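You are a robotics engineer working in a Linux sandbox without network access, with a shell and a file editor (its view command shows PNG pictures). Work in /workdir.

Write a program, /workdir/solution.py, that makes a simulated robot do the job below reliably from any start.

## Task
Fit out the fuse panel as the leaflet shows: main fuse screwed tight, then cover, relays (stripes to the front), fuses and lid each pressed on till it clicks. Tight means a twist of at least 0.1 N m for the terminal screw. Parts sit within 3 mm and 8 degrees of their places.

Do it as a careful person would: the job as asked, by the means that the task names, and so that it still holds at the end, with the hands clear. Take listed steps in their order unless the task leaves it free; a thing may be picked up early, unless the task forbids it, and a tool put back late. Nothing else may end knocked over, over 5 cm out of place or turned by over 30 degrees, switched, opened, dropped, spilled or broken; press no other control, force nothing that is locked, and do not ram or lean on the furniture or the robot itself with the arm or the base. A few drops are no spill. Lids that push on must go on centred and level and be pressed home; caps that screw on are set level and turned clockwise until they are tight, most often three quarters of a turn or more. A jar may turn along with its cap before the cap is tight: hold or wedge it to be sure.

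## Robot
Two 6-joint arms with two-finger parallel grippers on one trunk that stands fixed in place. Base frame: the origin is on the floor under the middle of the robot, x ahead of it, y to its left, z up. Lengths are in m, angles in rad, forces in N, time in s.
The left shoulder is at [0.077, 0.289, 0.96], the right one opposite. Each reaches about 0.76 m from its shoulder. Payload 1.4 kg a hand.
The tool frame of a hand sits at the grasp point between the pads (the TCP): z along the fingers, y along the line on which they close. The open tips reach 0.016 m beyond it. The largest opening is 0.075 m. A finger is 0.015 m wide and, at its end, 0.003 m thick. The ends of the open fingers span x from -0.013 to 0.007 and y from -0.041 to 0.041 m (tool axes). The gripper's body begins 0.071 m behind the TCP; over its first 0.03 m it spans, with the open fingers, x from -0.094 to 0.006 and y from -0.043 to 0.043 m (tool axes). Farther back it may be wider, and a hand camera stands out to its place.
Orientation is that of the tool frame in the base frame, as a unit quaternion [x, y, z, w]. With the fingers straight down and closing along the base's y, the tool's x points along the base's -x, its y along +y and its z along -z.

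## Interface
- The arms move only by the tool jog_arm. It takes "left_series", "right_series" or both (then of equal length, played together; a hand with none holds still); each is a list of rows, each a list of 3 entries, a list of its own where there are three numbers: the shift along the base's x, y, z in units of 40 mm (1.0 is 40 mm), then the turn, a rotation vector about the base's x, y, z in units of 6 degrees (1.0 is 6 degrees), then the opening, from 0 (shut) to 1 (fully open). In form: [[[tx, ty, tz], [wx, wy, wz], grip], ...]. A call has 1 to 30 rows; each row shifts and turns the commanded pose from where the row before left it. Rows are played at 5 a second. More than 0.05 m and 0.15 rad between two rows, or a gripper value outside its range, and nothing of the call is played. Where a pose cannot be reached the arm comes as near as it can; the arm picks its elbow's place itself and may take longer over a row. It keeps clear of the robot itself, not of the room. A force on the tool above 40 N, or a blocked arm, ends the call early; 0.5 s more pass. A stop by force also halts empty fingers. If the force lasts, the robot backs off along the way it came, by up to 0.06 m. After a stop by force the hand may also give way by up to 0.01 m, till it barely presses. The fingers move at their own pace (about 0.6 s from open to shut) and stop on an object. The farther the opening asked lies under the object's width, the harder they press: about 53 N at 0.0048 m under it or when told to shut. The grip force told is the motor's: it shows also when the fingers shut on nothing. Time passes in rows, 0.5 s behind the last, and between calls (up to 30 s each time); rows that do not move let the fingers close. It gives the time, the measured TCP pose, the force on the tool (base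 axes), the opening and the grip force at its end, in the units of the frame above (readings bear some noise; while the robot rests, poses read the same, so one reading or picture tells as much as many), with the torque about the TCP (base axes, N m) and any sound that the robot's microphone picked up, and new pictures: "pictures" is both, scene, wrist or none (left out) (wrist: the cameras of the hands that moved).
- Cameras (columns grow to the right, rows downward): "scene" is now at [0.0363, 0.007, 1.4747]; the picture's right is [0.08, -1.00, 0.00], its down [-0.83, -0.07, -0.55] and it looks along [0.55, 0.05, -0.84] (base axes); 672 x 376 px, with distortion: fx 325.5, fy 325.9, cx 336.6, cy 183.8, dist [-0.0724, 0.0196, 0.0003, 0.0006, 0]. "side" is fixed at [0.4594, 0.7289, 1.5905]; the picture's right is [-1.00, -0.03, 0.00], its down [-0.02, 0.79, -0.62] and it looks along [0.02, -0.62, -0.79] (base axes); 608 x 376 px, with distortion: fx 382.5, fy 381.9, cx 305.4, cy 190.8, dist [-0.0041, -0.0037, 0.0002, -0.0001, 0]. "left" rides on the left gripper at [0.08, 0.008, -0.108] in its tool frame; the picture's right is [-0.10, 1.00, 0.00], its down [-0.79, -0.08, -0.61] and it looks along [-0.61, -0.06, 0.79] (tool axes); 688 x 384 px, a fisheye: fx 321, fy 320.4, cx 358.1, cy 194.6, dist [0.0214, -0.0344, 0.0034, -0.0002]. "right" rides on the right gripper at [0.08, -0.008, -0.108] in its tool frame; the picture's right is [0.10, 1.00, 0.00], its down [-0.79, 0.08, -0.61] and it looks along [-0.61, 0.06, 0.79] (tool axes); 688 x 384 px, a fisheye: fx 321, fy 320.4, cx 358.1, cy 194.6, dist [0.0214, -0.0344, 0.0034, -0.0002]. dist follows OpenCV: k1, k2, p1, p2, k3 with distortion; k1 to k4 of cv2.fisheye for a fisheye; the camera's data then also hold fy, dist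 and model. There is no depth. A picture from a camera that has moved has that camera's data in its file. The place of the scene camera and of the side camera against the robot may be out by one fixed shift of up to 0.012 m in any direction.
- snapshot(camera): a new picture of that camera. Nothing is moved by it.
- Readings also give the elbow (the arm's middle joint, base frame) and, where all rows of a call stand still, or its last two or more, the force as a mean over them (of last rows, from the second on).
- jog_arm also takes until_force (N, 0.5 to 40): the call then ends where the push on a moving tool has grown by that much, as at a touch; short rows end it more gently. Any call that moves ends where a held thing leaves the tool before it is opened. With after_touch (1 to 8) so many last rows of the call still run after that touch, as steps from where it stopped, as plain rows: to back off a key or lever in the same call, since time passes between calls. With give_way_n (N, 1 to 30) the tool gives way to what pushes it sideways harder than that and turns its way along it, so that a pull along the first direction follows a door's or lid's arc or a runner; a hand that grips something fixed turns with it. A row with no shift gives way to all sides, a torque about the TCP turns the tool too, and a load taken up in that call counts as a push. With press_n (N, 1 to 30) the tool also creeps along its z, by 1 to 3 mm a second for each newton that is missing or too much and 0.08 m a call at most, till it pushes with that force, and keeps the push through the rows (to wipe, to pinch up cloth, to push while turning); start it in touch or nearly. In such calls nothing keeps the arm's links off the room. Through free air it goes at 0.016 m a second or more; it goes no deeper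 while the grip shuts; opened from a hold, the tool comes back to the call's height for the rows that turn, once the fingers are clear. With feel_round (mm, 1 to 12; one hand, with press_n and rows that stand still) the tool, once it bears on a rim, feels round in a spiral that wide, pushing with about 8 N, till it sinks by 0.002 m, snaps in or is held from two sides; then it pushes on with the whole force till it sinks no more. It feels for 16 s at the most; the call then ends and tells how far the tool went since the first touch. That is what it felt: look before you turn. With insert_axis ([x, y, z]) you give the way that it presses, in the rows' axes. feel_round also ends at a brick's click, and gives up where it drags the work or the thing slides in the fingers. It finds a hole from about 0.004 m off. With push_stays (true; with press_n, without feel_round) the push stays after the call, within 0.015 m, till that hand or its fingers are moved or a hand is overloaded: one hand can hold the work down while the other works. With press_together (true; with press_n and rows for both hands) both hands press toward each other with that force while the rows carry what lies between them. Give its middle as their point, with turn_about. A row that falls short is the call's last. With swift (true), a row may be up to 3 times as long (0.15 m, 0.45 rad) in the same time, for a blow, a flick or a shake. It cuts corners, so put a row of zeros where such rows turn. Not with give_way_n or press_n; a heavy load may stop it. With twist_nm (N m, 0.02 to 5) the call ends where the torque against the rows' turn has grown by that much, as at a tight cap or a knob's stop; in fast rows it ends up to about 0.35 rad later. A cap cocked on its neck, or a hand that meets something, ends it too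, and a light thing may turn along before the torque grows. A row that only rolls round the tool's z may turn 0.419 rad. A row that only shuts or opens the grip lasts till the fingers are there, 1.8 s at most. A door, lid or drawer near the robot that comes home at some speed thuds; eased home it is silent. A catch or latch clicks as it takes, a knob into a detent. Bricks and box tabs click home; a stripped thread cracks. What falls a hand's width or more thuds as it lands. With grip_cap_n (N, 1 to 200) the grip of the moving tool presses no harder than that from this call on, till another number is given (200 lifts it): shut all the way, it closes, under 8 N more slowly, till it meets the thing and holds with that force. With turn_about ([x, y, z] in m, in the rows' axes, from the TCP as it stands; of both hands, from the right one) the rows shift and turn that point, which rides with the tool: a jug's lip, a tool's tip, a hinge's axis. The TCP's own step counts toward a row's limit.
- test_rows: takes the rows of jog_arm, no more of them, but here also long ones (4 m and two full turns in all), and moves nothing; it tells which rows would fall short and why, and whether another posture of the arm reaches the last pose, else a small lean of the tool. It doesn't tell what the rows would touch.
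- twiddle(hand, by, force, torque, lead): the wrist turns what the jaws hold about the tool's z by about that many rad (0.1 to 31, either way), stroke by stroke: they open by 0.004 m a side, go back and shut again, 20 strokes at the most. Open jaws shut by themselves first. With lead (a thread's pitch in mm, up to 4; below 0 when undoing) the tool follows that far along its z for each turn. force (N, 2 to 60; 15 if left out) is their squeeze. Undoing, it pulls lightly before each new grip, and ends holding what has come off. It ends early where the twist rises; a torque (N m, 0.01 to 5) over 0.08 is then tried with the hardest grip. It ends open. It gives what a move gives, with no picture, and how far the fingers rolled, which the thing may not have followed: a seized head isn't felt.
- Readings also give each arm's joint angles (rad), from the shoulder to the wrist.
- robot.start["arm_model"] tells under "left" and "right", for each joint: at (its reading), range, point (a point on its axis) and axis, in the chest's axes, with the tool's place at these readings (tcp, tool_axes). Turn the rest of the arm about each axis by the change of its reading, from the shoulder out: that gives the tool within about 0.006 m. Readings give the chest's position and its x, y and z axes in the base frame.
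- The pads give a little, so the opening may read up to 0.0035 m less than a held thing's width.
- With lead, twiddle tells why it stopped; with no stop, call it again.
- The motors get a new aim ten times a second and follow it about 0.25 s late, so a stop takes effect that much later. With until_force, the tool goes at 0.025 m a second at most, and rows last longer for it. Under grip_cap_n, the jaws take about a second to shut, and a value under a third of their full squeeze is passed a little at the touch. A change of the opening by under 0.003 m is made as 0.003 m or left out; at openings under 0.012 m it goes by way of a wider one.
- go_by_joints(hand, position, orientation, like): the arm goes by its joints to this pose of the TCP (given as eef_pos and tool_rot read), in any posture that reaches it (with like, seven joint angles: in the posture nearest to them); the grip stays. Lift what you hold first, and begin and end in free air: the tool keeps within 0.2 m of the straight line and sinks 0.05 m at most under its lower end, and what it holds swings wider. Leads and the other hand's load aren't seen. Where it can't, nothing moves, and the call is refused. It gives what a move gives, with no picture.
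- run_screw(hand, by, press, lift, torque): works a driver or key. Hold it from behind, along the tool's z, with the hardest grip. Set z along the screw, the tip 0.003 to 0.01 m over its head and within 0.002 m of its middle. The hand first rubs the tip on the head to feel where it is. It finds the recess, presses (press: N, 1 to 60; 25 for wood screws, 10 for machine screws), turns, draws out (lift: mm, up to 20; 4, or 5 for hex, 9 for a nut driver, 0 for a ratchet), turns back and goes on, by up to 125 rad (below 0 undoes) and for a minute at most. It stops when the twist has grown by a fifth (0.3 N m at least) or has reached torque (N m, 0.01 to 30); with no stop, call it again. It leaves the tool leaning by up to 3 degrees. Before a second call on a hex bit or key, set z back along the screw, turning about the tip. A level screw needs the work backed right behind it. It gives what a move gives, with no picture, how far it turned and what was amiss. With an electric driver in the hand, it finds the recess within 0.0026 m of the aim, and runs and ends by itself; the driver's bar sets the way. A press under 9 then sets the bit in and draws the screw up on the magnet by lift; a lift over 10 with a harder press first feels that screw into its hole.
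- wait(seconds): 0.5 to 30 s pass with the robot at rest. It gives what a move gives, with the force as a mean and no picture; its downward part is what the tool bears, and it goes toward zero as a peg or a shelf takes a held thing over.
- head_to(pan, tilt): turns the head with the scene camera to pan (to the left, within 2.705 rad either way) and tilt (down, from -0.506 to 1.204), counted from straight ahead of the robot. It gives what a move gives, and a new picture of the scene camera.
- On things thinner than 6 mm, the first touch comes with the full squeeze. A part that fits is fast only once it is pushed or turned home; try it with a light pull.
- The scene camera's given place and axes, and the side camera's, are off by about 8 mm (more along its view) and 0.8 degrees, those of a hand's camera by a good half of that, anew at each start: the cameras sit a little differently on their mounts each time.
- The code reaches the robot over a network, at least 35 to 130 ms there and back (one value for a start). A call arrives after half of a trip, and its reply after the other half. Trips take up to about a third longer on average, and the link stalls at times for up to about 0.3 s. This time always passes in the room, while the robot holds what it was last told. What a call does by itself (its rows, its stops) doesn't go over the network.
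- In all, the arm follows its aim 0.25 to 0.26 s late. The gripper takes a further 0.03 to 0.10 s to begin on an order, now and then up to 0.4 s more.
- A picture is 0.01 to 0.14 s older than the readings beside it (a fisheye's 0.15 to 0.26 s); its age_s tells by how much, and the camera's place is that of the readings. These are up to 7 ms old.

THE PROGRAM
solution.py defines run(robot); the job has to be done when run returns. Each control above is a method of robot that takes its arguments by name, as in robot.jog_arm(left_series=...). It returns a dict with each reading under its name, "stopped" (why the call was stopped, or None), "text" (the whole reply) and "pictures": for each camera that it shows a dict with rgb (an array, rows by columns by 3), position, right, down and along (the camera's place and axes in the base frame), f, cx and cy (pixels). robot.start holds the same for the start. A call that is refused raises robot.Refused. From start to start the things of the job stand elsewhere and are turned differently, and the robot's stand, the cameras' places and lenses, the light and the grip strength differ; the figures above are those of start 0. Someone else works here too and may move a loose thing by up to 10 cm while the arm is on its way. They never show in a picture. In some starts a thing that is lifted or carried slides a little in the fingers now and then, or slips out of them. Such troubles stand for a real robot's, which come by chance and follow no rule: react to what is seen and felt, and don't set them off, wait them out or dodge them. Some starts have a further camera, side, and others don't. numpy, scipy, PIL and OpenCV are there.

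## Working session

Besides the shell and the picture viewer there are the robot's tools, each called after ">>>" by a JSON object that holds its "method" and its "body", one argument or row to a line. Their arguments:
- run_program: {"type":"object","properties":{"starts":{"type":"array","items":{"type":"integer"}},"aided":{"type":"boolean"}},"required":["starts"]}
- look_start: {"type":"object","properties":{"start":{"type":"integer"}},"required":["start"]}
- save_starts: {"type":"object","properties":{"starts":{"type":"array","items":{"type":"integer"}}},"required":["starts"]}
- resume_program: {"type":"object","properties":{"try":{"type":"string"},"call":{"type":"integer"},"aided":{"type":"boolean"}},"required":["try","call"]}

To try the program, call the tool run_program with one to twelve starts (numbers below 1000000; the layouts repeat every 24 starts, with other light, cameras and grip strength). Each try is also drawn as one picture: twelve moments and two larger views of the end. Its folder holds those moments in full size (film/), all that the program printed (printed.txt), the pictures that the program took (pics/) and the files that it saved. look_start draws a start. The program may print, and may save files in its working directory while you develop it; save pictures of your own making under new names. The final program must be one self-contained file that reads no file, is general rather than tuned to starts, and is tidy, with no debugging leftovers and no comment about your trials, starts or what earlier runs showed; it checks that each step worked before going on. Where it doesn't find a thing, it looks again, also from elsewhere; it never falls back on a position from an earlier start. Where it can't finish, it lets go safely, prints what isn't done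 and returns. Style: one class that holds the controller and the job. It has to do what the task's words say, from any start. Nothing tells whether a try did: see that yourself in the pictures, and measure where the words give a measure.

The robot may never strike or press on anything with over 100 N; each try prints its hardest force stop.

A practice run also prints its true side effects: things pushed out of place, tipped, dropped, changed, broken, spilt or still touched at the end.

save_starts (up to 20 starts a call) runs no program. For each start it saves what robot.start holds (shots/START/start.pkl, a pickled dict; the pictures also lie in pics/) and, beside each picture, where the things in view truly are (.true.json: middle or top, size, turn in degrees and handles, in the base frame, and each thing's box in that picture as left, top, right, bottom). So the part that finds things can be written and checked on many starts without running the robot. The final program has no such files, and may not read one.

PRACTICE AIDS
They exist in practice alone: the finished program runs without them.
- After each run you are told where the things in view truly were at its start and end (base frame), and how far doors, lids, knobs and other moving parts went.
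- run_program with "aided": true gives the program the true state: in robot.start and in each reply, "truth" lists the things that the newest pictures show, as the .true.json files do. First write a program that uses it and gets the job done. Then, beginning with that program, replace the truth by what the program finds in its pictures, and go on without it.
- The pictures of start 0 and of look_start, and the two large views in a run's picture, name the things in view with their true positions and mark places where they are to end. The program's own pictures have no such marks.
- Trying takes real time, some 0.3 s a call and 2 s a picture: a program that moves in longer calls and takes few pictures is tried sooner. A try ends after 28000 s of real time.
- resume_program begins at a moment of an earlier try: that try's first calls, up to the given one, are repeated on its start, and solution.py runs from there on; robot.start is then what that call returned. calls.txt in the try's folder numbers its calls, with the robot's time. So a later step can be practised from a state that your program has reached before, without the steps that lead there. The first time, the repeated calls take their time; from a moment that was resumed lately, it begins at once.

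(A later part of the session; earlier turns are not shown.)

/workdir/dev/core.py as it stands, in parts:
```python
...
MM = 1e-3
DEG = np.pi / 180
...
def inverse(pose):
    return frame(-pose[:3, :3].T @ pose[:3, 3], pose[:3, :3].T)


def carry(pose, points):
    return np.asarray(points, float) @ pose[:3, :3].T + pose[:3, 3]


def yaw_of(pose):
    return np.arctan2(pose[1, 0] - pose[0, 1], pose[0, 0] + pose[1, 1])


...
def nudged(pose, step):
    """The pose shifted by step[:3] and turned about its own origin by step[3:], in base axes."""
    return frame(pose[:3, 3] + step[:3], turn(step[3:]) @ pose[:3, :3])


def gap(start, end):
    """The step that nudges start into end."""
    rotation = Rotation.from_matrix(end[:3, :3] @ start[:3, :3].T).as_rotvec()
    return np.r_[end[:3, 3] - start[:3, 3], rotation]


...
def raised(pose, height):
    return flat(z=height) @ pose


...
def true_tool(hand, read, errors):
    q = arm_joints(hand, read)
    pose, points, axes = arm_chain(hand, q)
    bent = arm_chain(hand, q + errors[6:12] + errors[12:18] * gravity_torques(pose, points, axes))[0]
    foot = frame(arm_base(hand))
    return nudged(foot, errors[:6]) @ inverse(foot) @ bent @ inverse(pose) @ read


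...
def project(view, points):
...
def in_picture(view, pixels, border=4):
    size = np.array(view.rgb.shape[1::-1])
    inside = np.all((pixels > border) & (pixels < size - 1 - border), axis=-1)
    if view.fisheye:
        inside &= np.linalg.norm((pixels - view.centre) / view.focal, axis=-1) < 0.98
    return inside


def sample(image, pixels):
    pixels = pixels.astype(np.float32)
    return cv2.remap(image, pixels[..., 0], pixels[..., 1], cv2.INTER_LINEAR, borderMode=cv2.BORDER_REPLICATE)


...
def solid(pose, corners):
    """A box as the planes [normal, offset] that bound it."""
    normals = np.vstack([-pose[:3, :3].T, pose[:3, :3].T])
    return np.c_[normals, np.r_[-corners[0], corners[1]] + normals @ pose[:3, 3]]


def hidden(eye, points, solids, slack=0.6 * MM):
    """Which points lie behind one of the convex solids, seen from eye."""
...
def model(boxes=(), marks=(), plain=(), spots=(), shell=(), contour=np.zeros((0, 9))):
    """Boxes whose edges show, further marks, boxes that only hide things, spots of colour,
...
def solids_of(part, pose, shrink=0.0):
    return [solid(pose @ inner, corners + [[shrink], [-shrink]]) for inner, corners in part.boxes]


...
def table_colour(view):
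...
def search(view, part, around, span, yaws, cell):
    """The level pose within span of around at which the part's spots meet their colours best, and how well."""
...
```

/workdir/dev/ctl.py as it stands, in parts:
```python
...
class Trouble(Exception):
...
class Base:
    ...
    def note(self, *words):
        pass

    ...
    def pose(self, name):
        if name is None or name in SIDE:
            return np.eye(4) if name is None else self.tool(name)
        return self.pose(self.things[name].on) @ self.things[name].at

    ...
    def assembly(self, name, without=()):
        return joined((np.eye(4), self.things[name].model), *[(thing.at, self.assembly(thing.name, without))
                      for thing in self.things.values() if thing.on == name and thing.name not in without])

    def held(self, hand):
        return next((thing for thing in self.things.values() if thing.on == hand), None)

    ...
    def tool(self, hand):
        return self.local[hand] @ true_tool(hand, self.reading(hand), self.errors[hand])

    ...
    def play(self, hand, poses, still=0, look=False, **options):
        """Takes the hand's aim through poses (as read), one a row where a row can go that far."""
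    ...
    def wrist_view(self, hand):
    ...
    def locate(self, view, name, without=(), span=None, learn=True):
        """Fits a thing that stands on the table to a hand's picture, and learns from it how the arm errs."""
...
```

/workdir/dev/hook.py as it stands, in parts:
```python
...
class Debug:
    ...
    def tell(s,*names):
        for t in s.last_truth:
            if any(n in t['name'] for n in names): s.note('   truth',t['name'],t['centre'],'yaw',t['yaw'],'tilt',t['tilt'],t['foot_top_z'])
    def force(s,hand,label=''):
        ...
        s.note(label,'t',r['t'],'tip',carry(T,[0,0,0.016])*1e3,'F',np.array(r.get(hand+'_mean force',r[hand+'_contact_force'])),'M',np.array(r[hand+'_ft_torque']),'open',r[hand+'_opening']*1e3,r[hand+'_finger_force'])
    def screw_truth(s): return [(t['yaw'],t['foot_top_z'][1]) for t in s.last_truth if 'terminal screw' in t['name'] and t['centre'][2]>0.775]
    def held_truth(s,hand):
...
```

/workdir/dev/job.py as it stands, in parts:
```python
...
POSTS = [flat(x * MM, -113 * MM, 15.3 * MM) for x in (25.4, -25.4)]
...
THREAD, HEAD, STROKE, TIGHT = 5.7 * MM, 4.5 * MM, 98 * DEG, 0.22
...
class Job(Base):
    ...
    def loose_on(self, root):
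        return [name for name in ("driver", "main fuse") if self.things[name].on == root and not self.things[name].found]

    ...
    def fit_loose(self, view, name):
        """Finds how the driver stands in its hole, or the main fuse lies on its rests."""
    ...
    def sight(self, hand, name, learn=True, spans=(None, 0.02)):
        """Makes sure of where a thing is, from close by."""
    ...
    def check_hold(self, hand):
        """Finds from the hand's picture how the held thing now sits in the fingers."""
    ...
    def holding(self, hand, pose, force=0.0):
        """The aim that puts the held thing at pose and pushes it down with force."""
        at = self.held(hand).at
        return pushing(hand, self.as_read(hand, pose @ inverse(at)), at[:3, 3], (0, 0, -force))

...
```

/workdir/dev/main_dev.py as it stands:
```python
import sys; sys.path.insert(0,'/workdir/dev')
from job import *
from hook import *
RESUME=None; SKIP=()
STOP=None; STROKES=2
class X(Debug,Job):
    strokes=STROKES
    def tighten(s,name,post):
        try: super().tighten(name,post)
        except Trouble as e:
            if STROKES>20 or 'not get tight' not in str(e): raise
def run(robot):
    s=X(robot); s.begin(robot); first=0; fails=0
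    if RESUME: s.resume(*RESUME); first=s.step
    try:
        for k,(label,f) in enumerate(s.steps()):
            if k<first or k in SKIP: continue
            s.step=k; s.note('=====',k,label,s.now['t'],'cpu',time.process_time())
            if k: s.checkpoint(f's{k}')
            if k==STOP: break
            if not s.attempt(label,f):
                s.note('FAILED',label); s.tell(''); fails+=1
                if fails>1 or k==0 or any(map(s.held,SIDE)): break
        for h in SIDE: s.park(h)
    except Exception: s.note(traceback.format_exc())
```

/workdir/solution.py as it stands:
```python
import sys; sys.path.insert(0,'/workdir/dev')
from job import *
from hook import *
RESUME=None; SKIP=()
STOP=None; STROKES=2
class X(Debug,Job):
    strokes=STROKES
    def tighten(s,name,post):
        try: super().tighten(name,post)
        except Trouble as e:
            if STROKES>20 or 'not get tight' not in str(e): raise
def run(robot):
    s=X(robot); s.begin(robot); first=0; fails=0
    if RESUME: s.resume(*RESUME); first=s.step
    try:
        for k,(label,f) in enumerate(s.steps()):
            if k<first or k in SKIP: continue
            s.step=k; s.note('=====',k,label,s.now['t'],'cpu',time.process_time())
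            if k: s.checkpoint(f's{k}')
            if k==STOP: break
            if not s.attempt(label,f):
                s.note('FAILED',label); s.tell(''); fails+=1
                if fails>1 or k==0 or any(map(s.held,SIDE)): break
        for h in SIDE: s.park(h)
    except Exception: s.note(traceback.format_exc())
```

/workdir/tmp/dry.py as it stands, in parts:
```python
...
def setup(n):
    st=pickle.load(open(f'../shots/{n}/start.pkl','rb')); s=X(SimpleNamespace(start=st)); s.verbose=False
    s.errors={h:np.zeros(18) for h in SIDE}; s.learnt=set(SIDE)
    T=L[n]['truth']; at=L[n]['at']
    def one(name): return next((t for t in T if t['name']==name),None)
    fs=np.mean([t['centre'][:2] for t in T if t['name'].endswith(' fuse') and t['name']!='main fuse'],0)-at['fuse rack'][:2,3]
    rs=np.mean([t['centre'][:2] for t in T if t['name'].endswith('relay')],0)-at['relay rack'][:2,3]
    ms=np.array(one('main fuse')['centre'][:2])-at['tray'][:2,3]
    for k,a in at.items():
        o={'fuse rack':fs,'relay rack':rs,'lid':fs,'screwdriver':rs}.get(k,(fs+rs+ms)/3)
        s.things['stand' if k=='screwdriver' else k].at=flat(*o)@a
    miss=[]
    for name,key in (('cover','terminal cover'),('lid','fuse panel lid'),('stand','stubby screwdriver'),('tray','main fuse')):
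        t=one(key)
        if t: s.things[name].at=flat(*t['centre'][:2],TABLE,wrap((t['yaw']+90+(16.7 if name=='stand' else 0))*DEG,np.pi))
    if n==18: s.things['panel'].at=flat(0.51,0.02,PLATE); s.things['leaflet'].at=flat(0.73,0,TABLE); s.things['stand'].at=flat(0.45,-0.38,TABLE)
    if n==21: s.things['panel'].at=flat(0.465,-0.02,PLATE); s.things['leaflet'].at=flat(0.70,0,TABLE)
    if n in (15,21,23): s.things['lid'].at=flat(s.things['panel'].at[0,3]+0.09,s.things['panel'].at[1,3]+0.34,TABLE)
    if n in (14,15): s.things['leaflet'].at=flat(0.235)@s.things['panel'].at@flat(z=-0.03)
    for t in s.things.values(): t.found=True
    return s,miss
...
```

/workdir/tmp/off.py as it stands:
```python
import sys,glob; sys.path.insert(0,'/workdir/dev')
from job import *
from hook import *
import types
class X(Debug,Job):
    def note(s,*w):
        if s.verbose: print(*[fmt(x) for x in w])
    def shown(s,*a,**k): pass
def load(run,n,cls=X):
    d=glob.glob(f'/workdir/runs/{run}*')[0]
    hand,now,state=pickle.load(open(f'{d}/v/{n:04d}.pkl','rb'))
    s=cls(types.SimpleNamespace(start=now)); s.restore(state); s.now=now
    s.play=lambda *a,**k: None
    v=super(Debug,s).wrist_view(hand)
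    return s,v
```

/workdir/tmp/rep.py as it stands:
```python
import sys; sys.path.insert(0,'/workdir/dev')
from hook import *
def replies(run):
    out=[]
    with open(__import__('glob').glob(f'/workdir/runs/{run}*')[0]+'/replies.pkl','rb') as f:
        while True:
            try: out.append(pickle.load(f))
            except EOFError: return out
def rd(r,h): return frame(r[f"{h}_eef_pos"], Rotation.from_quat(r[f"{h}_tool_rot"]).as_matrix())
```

View /workdir/tmp/a.png

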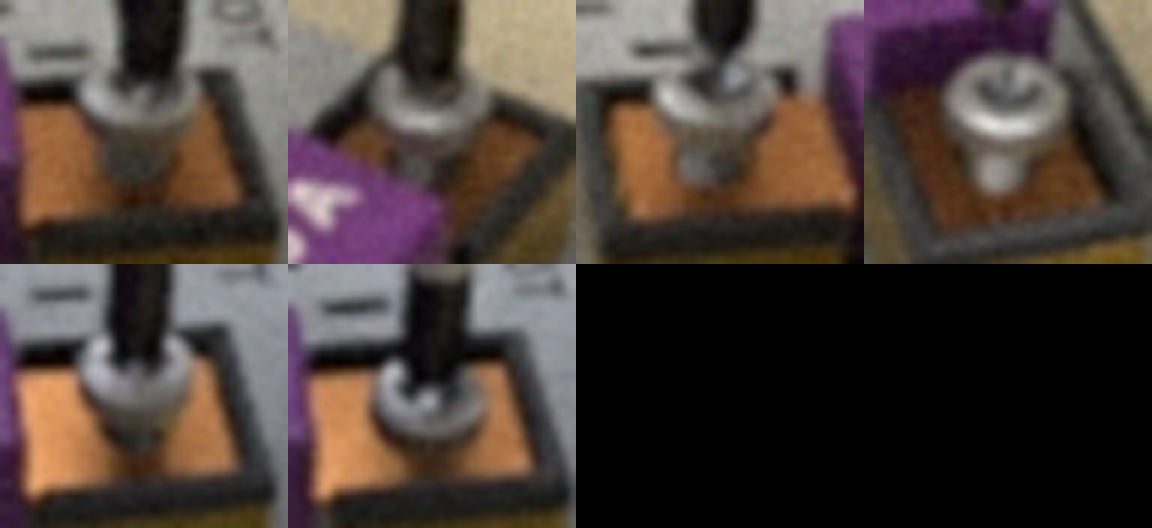

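```bash
cd /workdir/tmp; cat > rise.py <<'E'
from off import *
from rep import *
def screw_rise(view, post, solids):
    """How far a screw stands up from the copper tab on its post, from how much of the tab it hides; and how well that fits."""
    spots = np.c_[np.mgrid[-7:7.1:0.5, -7.5:7.6:0.5].reshape(2, -1).T * MM, np.zeros(29 * 31)]
    spots = spots[in_picture(view, project(view, carry(post, spots))) & ~hidden(view.pose[:3, 3], carry(post, spots), solids)]
    if len(spots) < 300:
        return None, 0
    red, green, blue = ((sample(view.rgb, project(view, carry(post, spots))[None])[0] + 4) / table_colour(view)).T
    copper = np.clip((red - blue) / (red + blue), -0.1, 0.25)
    slope = carry(inverse(post), view.pose[:3, 3]) - spots
    slope = slope[:, :2] / slope[:, 2:]
    rises = np.arange(-1, 9, 0.1) * MM
    def covers(low, high, radius):
        height = np.clip(-(spots[:, :2] * slope).sum(1) / (slope ** 2).sum(1), low, high)
        return np.clip((radius - np.linalg.norm(spots[:, :2] + height[:, None] * slope, axis=1)) / MM + 0.5, 0, 1)
    fits = [np.corrcoef(-copper, np.maximum(covers(rise, rise + 3 * MM, 5.5 * MM), covers(0, rise, 2.9 * MM)))[0, 1] for rise in rises]
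    return rises[np.argmax(fits)], max(fits)
for run,ns in (('031',list(range(53,82,2))+list(range(86,120,2))),('038',[59,60,61,80,81,82,83,84,86,87,88,92,93,94,95,96,98])):
    R={r[0]:r for r in replies(run)}
    for n in ns:
        s,v=load(run,n); s.verbose=False
        if not s.locate(v,'panel',learn=False): print(n,'no'); continue
        T=[t for t in R[n][3]['truth'] if 'terminal screw' in t['name']]; T.sort(key=lambda t:-t['centre'][0])
        k=int(np.argmin([np.linalg.norm((s.pose('panel')@p)[:2,3]-s.pose('driver')[:2,3]) for p in POSTS]))
        solids=solids_of(s.things['main fuse'].model,s.pose('main fuse'),0)[:1]+[solid(s.pose('panel')@i,c+[[0,0,0],[0,0,0]]) for i,c in s.things['panel'].model.boxes[4:]]
        r,q=screw_rise(v,s.pose('panel')@POSTS[k],solids)
        print(run,n,k,'rise',None if r is None else round(r*1e3,1),'q',round(q,2),'truth',[round((t['foot_top_z'][1]-0.7895)*1e3,1) for t in T][k if len(T)>1 else 0],'tip',round((inverse(s.pose('panel')@POSTS[k])@s.pose('driver'))[2,3]*1e3,1))
E
python rise.py
```

```text
031 53 0 rise 8.6 q 0.91 truth 5.5 tip 27.9
031 55 0 rise 8.2 q 0.92 truth 5.5 tip 12.9
031 57 0 rise 8.5 q 0.95 truth 5.5 tip 11.3
031 59 0 rise 8.1 q 0.93 truth 5.5 tip 10.9
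031 61 0 rise 7.7 q 0.95 truth 5.5 tip 11.3
031 63 0 rise 7.1 q 0.91 truth 4.5 tip 9.7
031 65 0 rise 6.6 q 0.95 truth 3.5 tip 9.6
031 67 0 rise 6.2 q 0.95 truth 3.5 tip 8.7
031 69 0 rise 5.7 q 0.95 truth 2.5 tip 9.2
031 71 0 rise 5.3 q 0.96 truth 2.5 tip 7.8
031 73 0 rise 4.7 q 0.95 truth 1.5 tip 7.2
031 75 0 rise 4.7 q 0.95 truth 1.5 tip 8.3
031 77 0 rise 4.2 q 0.93 truth 1.5 tip 7.2
031 79 0 rise 3.8 q 0.94 truth 0.5 tip 6.7
031 81 0 rise 3.4 q 0.93 truth 0.5 tip 5.9
031 86 1 rise 8.8 q 0.96 truth 6.5 tip 32.6
031 88 1 rise 7.6 q 0.95 truth 6.5 tip 14.2
031 90 1 rise 8.3 q 0.97 truth 6.5 tip 12.6
031 92 1 rise 8.0 q 0.95 truth 5.5 tip 11.6
031 94 1 rise 7.4 q 0.97 truth 5.5 tip 10.4
031 96 1 rise 7.0 q 0.96 truth 4.5 tip 11.0
031 98 1 rise 6.5 q 0.92 truth 4.5 tip 9.7
031 100 1 rise 6.3 q 0.95 truth 3.5 tip 9.0
031 102 1 rise 6.0 q 0.92 truth 3.5 tip 8.6
031 104 1 rise 5.4 q 0.92 truth 2.5 tip 9.2
031 106 1 rise 5.0 q 0.92 truth 2.5 tip 7.9
031 108 1 rise 4.8 q 0.93 truth 1.5 tip 7.4
031 110 1 rise 4.1 q 0.93 truth 1.5 tip 7.0
031 112 1 rise 3.7 q 0.93 truth 0.5 tip 7.2
031 114 1 rise 3.0 q 0.94 truth 0.5 tip 7.2
031 116 1 rise 2.7 q 0.93 truth 0.5 tip 5.9
031 118 1 rise 2.9 q 0.93 truth 0.5 tip 6.2
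038 59 0 rise 8.0 q 0.96 truth 5.5 tip 29.1
038 60 0 rise 7.7 q 0.95 truth 5.5 tip 16.6
038 61 0 rise 7.2 q 0.87 truth 5.5 tip 13.9
038 80 0 rise 7.8 q 0.96 truth 5.5 tip 26.4
038 81 0 rise 8.6 q 0.95 truth 5.5 tip 19.9
038 82 0 rise 7.8 q 0.85 truth 5.5 tip 13.0
038 83 0 rise 7.0 q 0.86 truth 5.5 tip 16.5
038 84 0 rise 7.8 q 0.95 truth 5.5 tip 12.1
038 86 0 rise 7.8 q 0.97 truth 5.5 tip 12.8
038 87 0 rise 8.0 q 0.97 truth 5.5 tip 12.8
038 88 0 rise 7.2 q 0.96 truth 5.5 tip 12.8
038 92 1 rise 8.1 q 0.93 truth 5.5 tip 27.4
038 93 1 rise 7.8 q 0.95 truth 5.5 tip 19.2
038 94 1 rise 7.0 q 0.93 truth 5.5 tip 11.2
038 95 1 rise 6.4 q 0.95 truth 5.5 tip 18.8
038 96 1 rise 7.9 q 0.95 truth 5.5 tip 13.0
038 98 1 rise 7.4 q 0.93 truth 5.5 tip 12.1
```

```bash
cd /workdir/tmp; python - <<'E'
import re
src=open('rise.py').read().split('for run,ns in')[0]
src=src.replace("def screw_rise(view, post, solids):","def screw_rise(view, post, solids,P):").replace("np.maximum(covers(rise, rise + 3 * MM, 5.5 * MM), covers(0, rise, 2.9 * MM))","np.max([covers(rise+P[0]*MM, rise + P[1] * MM, P[2] * MM), covers(rise,rise+P[0]*MM,P[3]*MM), covers(0, rise, P[4] * MM)],0)").replace("np.arange(-1, 9, 0.1)","np.arange(-2, 9, 0.1)")
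exec(src)
D=[]
for run,ns in (('031',[53,54,55,56,65,71,77,81,86,87,88,89,100,106,112,118,119,124,125]),('038',[59,60,61,80,81,82,83,84,86,92,93,94,95,96])):
    R={r[0]:r for r in replies(run)}
    for n in ns:
        s,v=load(run,n); s.verbose=False
        if not s.locate(v,'panel',learn=False): continue
        T=[t for t in R[n][3]['truth'] if 'terminal screw' in t['name']]; T.sort(key=lambda t:-t['centre'][0])
        k=int(np.argmin([np.linalg.norm((s.pose('panel')@p)[:2,3]-s.pose('driver')[:2,3]) for p in POSTS]))
        solids=solids_of(s.things['main fuse'].model,s.pose('main fuse'),0)[:1]+[solid(s.pose('panel')@i,c) for i,c in s.things['panel'].model.boxes[4:]]
        if T: D.append((v,s.pose('panel')@POSTS[k],solids,[round((t['foot_top_z'][1]-0.7895)*1e3,1) for t in T][k if len(T)>1 else 0]))
print([d[3] for d in D])
for P in ((2,4.5,5.5,4,2.7),(2.5,4.5,5.5,4.3,2.7),(2,4.5,5.5,4.6,2.9),(2,4,5.2,4,2.7),(2,5,5.8,4.5,3),(0,4.5,5.5,5.5,2.9),(1,4.5,5.5,4,2.9)):
    r=np.array([screw_rise(*d[:3],P) for d in D],float); e=r[:,0]*1e3-[d[3] for d in D]
    print(P,'q',np.nanmean(r[:,1]).round(3),'err',np.nanmean(e).round(2),np.nanstd(e).round(2)); 
    if P[1]==4.5 and P[3]==4 and P[0]==2: print(np.round(r[:,0]*1e3,1))
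E
```

```text
[5.5, 5.5, 5.5, 5.5, 3.5, 2.5, 1.5, 0.5, 6.5, 6.5, 6.5, 6.5, 3.5, 2.5, 0.5, 0.5, 0.5, 5.5, 5.5, 5.5, 5.5, 5.5, 5.5, 5.5, 5.5, 5.5, 5.5, 5.5, 5.5, 5.5, 5.5]
(2, 4.5, 5.5, 4, 2.7) q 0.933 err 0.3 0.69
[6.60 6.70 6.20 5.50 4.60 3.30 2.20 1.30 6.80 6.30 5.50 4.80 4.40 2.90 1.70 1.10 1.10 6.00 5.70 5.20 5.80 6.60 5.80 5.10 5.80 5.80 6.10 5.80 4.90 4.40 5.90]
(2.5, 4.5, 5.5, 4.3, 2.7) q 0.934 err 0.2 0.73
(2, 4.5, 5.5, 4.6, 2.9) q 0.935 err 0.72 0.71
(2, 4, 5.2, 4, 2.7) q 0.938 err -0.12 0.7
(2, 5, 5.8, 4.5, 3) q 0.927 err 0.92 0.7
(0, 4.5, 5.5, 5.5, 2.9) q 0.933 err 2.32 0.69
(1, 4.5, 5.5, 4, 2.9) q 0.933 err 1.31 0.69
```

```bash
cd /workdir; cat > tmp/ed.py <<'E'
class Ed:
    def __init__(s,p): s.p='/workdir/'+p; s.s=open(s.p).read()
    def __enter__(s): return s
    def __exit__(s,*a):
        if a[0] is None: open(s.p,'w').write(s.s)
    def __call__(s,a,b,n=1):
        assert s.s.count(a)>=1,('MISSING',a)
        assert n==0 or s.s.count(a)==n,('COUNT',s.s.count(a),a)
        s.s=s.s.replace(a,b)
    def between(s,a,b,new):
        i=s.s.index(a); j=s.s.index(b,i+1); s.s=s.s[:i]+new+s.s[j:]
E
cd tmp; python - <<'E'
from ed import Ed
with Ed('dev/ctl.py') as e:
    e('''    def locate(self, view, name, without=(), span=None, learn=True):
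        """Fits a thing that stands on the table to a hand's picture, and learns from it how the arm errs."""''',
      '''    def locate(self, view, name, without=(), span=0.02, learn=True, within=np.inf):
        """Fits a thing that stands on the table to a hand's picture, and learns from it how the arm errs."""''')
    e.between('''        starts = [(thing.at, (5, 4, 3, 2, 2))]''','''        best = None
        for start, reaches in starts:''','''
        def starts():
            yield thing.at, NARROW
            yield thing.at, WIDE
            yaws = yaw_of(thing.at) + (np.arange(-6, 7, 2) if name == "panel" else np.arange(-45, 46, 5)) * DEG
            for height in (0, -0.012, 0.012) if name == "panel" else (0,):
                yield search(view, self.assembly(name), raised(thing.at, height), span, yaws, 2 * MM)[0], WIDE

''')
    e('for start, reaches in starts:','for start, reaches in starts():')
    e('''                best = fit, prior, over, doubt
''','''                best = fit, prior, over, doubt
            if fit.match > (0.62 if span < 0.04 else 0.75) and fit.count > 60:
                break
''')
    e('''        if fit.match < 0.5 or fit.count < 30:
''','''        shift = np.linalg.norm(carry(fit.pose @ inverse(thing.at), tool[:3, 3]) - tool[:3, 3])
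        self.note("   shift", shift / MM)
        if fit.match < (0.52 if name == "panel" else 0.44) or fit.count < 30 or shift > within:
''')
    e('span=0.05 if learnt < 2 else None','span=0.05 if learnt < 2 else 0.02')
with Ed('dev/core.py') as e:
    e('''def fit_edges(view, part, prior, doubt, blockers=(), start=None, reaches=(5, 4, 3, 2, 2)):''','''NARROW, WIDE = (5, 4, 3, 2, 2), (12, 9, 6, 4, 3, 2, 2)


def fit_edges(view, part, prior, doubt, blockers=(), start=None, reaches=NARROW):''')
with Ed('dev/job.py') as e:
    e('reaches=(5, 4, 3, 2, 2), start=None','reaches=NARROW, start=None')
    e('''                                 (12, 9, 6, 4, 3, 2, 2))''','''                                 WIDE)''')
    e.between('    def sight(self','    def check_grip','''    def sight(self, hand, name, learn=True, span=0.02):
        """Makes sure of where a thing is, from close by. A picture that surprises is taken again: the arm may have shaken."""
        root = self.root(name)
        loose = self.loose_on(root)
        for within in (4.5 * MM, np.inf, np.inf):
            if within > 1:
                self.play(hand, [], 2, look=True)
            view = self.wrist_view(hand)
            if self.locate(view, root, loose, span, learn, within):
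                if name in loose and name != "driver":
                    self.fit_loose(view, name)
                return view
        self.things[root].found = False
        raise Trouble(f"the {root} does not show where it should")

''')
    e('''self.sight(hand, name, spans=(0.02 if self.root(name) == "panel" else 0.11,))''','''self.sight(hand, name, span=0.02 if self.root(name) == "panel" else 0.11)''')
    e('''        self.locate(self.wrist_view(hand), root, self.loose_on(root), learn=False)
''','''        self.sight(hand, root, learn=False)
''')
    e('''    def stray(self, hand):
        """By how much the held thing truly lies off the place where the hand's aim should have put it."""
        thing = self.held(hand)
        self.sight(hand, "panel", learn=False)
''','''    def seen_rise(self, hand, post):
        """How far a screw stands up from the copper tab on its post, by how much of the tab it hides; None if none shows."""
        view, tab = self.wrist_view(hand), self.pose("panel") @ post
        spots = np.mgrid[-7:7.1:0.5, -7.5:7.6:0.5, :1].reshape(3, -1).T * MM
        pixels = project(view, carry(tab, spots))
        solids = solids_of(self.assembly("panel", ["screw 0", "screw 1"]), self.pose("panel"), 0.1 * MM)
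        shown = in_picture(view, pixels) & ~hidden(view.pose[:3, 3], carry(tab, spots), solids)
        if shown.sum() < 300:
            return None
        red, _, blue = ((sample(view.rgb, pixels[None, shown])[0] + 4) / table_colour(view)).T
        copper = np.clip((red - blue) / (red + blue), -0.1, 0.25)
        slope = carry(inverse(tab), view.pose[:3, 3]) - spots[shown]
        slope, spots = slope[:, :2] / slope[:, 2:], spots[shown, :2] / MM

        def covers(low, high, radius):
            height = np.clip(-(spots * slope).sum(1) / (slope ** 2).sum(1), low, high)
            return np.clip(radius - np.linalg.norm(spots + height[:, None] * slope, axis=1) + 0.5, 0, 1)

        rises = np.arange(-1, 10, 0.2)
        fits = [np.corrcoef(-copper, np.max([covers(rise + 2, rise + 4, 5.2), covers(rise, rise + 2, 4), covers(0, rise, 2.7)], 0))[0, 1]
                for rise in rises]
        self.note("rise", rises[np.argmax(fits)], max(fits), self.screw_truth())
        return rises[np.argmax(fits)] * MM if max(fits) > 0.75 else None

    def stray(self, hand):
        """By how much the held thing truly lies off the place where the hand's aim should have put it."""
        thing = self.held(hand)
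        self.sight(hand, "panel", learn=False)
''')
    e('''        self.check_hold(hand)
        truly, self.local[hand] = self.pose(thing.name), np.eye(4)
        return gap(true_tool(hand, self.aim[hand], self.errors[hand]) @ thing.at, truly)
''','''        self.check_hold(hand)
        return gap(true_tool(hand, self.aim[hand], self.errors[hand]) @ thing.at, self.pose(thing.name))
''')
    e('''            return self.holding(hand, nudged(spot, -stray), force)''','''            return self.holding(hand, self.local[hand] @ nudged(spot, -stray), force)''')
    e('''            strays[:k + 1] = self.stray(hand)
''','''            with contextlib.suppress(Trouble):
                strays[:k + 1] = self.stray(hand)
''')
    e('''            force, rows = (3.5, 12)''','''            seen = self.seen_rise(hand, post)
            rise = rise if seen is None else np.clip(0.7 * rise + 0.3 * seen, 0, THREAD + MM)
            force, rows = (3.5, 12)''')
    e('rise < 0.7 * MM else','rise < 1.2 * MM else')
    e('twist >= TIGHT and rise < 1.5 * MM','twist >= TIGHT and rise < 1.8 * MM')
with Ed('dev/core.py') as e:
    e('import itertools\n','import contextlib\nimport itertools\n')
E
cat > prof.py <<'E'
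from off import *
import cProfile,pstats
s,v=load('038',86); s.verbose=False
def f():
    s.stray('right'); s.seen_rise('right',POSTS[0])
    for k in range(22): s.holding('right',s.pose('driver'),2)
s.wrist_view=lambda h: super(Debug,s).wrist_view(h)
t=time.process_time(); f(); print(time.process_time()-t)
cProfile.run('f()','p.out'); pstats.Stats('p.out').sort_stats('cumtime').print_stats(22)
E
python prof.py | cut -c1-150 | grep -v '^$'
```

```text
0.24981678799999996
Mon Dec 28 04:48:17 2026    p.out
         104474 function calls (104321 primitive calls) in 0.313 seconds
   Ordered by: cumulative time
   List reduced from 284 to 22 due to restriction <22>
   ncalls  tottime  percall  cumtime  percall filename:lineno(function)
        1    0.000    0.000    0.313    0.313 {built-in method builtins.exec}
        1    0.000    0.000    0.312    0.312 <string>:1(<module>)
        1    0.000    0.000    0.312    0.312 /workdir/tmp/prof.py:4(f)
        1    0.000    0.000    0.205    0.205 /workdir/dev/job.py:471(stray)
        3    0.004    0.001    0.151    0.050 /workdir/dev/core.py:353(fit_edges)
       17    0.004    0.000    0.113    0.007 /workdir/dev/core.py:313(visible_marks)
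        1    0.000    0.000    0.105    0.105 /workdir/dev/job.py:138(check_hold)
        1    0.000    0.000    0.099    0.099 /workdir/dev/job.py:116(sight)
       18    0.043    0.002    0.098    0.005 /workdir/dev/core.py:213(hidden)
        2    0.000    0.000    0.094    0.047 /workdir/dev/job.py:65(fit_part)
        1    0.000    0.000    0.090    0.090 /workdir/dev/ctl.py:229(locate)
      141    0.002    0.000    0.075    0.001 /workdir/dev/core.py:155(true_tool)
     4078    0.069    0.000    0.069    0.000 {method 'reduce' of 'numpy.ufunc' objects}
       22    0.000    0.000    0.058    0.003 /workdir/dev/job.py:257(holding)
      326    0.014    0.000    0.051    0.000 /workdir/dev/core.py:94(arm_chain)
       22    0.000    0.000    0.046    0.002 /workdir/dev/ctl.py:85(as_read)
        1    0.001    0.001    0.037    0.037 /workdir/dev/job.py:447(seen_rise)
       54    0.000    0.000    0.031    0.001 /workdir/dev/ctl.py:82(tool)
     1237    0.001    0.000    0.027    0.000 {method 'max' of 'numpy.ndarray' objects}
     1237    0.001    0.000    0.027    0.000 {method 'min' of 'numpy.ndarray' objects}
```

```bash
cd /workdir; sed -i "s/^RESUME=.*/RESUME=('038_start38','s4'); SKIP=()/; s/^STOP=.*/STOP=7; STROKES=45/" dev/main_dev.py; cp dev/main_dev.py solution.py
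```

```text
(no output)
```

>>> {"method": "resume_program", "body": {
  "try": "038_start38",
  "call": 52,
  "aided": true
}}

```text
start 38: the program ran to its end; ended at 982 s after 287 calls; force stops 0; side effects: none; picture: runs/039_start38/film.png
truly, at the start (base frame, m): main fuse middle [0.62, -0.152, 0.763], turned -102.0 degrees; green fuse middle [0.475, 0.329, 0.771], turned -68.0 degrees; yellow fuse middle [0.417, 0.344, 0.771], turned -68.0 degrees; red fuse middle [0.458, 0.244, 0.771], turned -68.0 degrees; orange fuse middle [0.489, 0.295, 0.771], turned -68.0 degrees; blue fuse middle [0.431, 0.31, 0.771], turned -68.0 degrees; orange fuse middle [0.462, 0.362, 0.771], turned -68.0 degrees; yellow fuse middle [0.503, 0.262, 0.771], turned -68.0 degrees; green fuse middle [0.445, 0.277, 0.771], turned -68.0 degrees; blue relay middle [0.449, -0.191, 0.773], turned 175.0 degrees; white relay middle [0.402, -0.127, 0.773], turned -95.0 degrees; white relay middle [0.454, -0.131, 0.773], turned -95.0 degrees; brown relay middle [0.397, -0.186, 0.773], turned -5.0 degrees; terminal cover middle [0.744, -0.316, 0.755], turned -5.0 degrees; fuse panel lid middle [0.635, 0.351, 0.772], turned -81.0 degrees; stubby screwdriver middle [0.477, -0.315, 0.794], turned -87.0 degrees
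truly, at the end (base frame, m): main fuse middle [0.565, -0.053, 0.787], turned -90.0 degrees; green fuse middle [0.475, 0.329, 0.771], turned -68.0 degrees; yellow fuse middle [0.417, 0.344, 0.771], turned -68.0 degrees; red fuse middle [0.458, 0.244, 0.771], turned -68.0 degrees; orange fuse middle [0.489, 0.295, 0.771], turned -68.0 degrees; blue fuse middle [0.431, 0.31, 0.771], turned -68.0 degrees; orange fuse middle [0.462, 0.362, 0.771], turned -68.0 degrees; yellow fuse middle [0.503, 0.262, 0.771], turned -68.0 degrees; green fuse middle [0.445, 0.277, 0.771], turned -68.0 degrees; blue relay middle [0.449, -0.191, 0.773], turned 175.0 degrees; white relay middle [0.402, -0.127, 0.773], turned -95.0 degrees; white relay middle [0.454, -0.131, 0.773], turned -95.0 degrees; brown relay middle [0.397, -0.186, 0.773], turned -5.0 degrees; terminal cover middle [0.744, -0.316, 0.755], turned -5.0 degrees; fuse panel lid middle [0.635, 0.351, 0.772], turned -81.0 degrees; stubby screwdriver middle [0.438, -0.476, 0.754], turned -102.0 degrees
tightening screw 1: the screw 1 does not get tight
tightening screw 1: the screw 1 does not get tight
tightening screw 1: the stand is not where it was seen
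tightening screw 1: the stand is not where it was seen
tightening screw 1: the stand is not where it was seen
```

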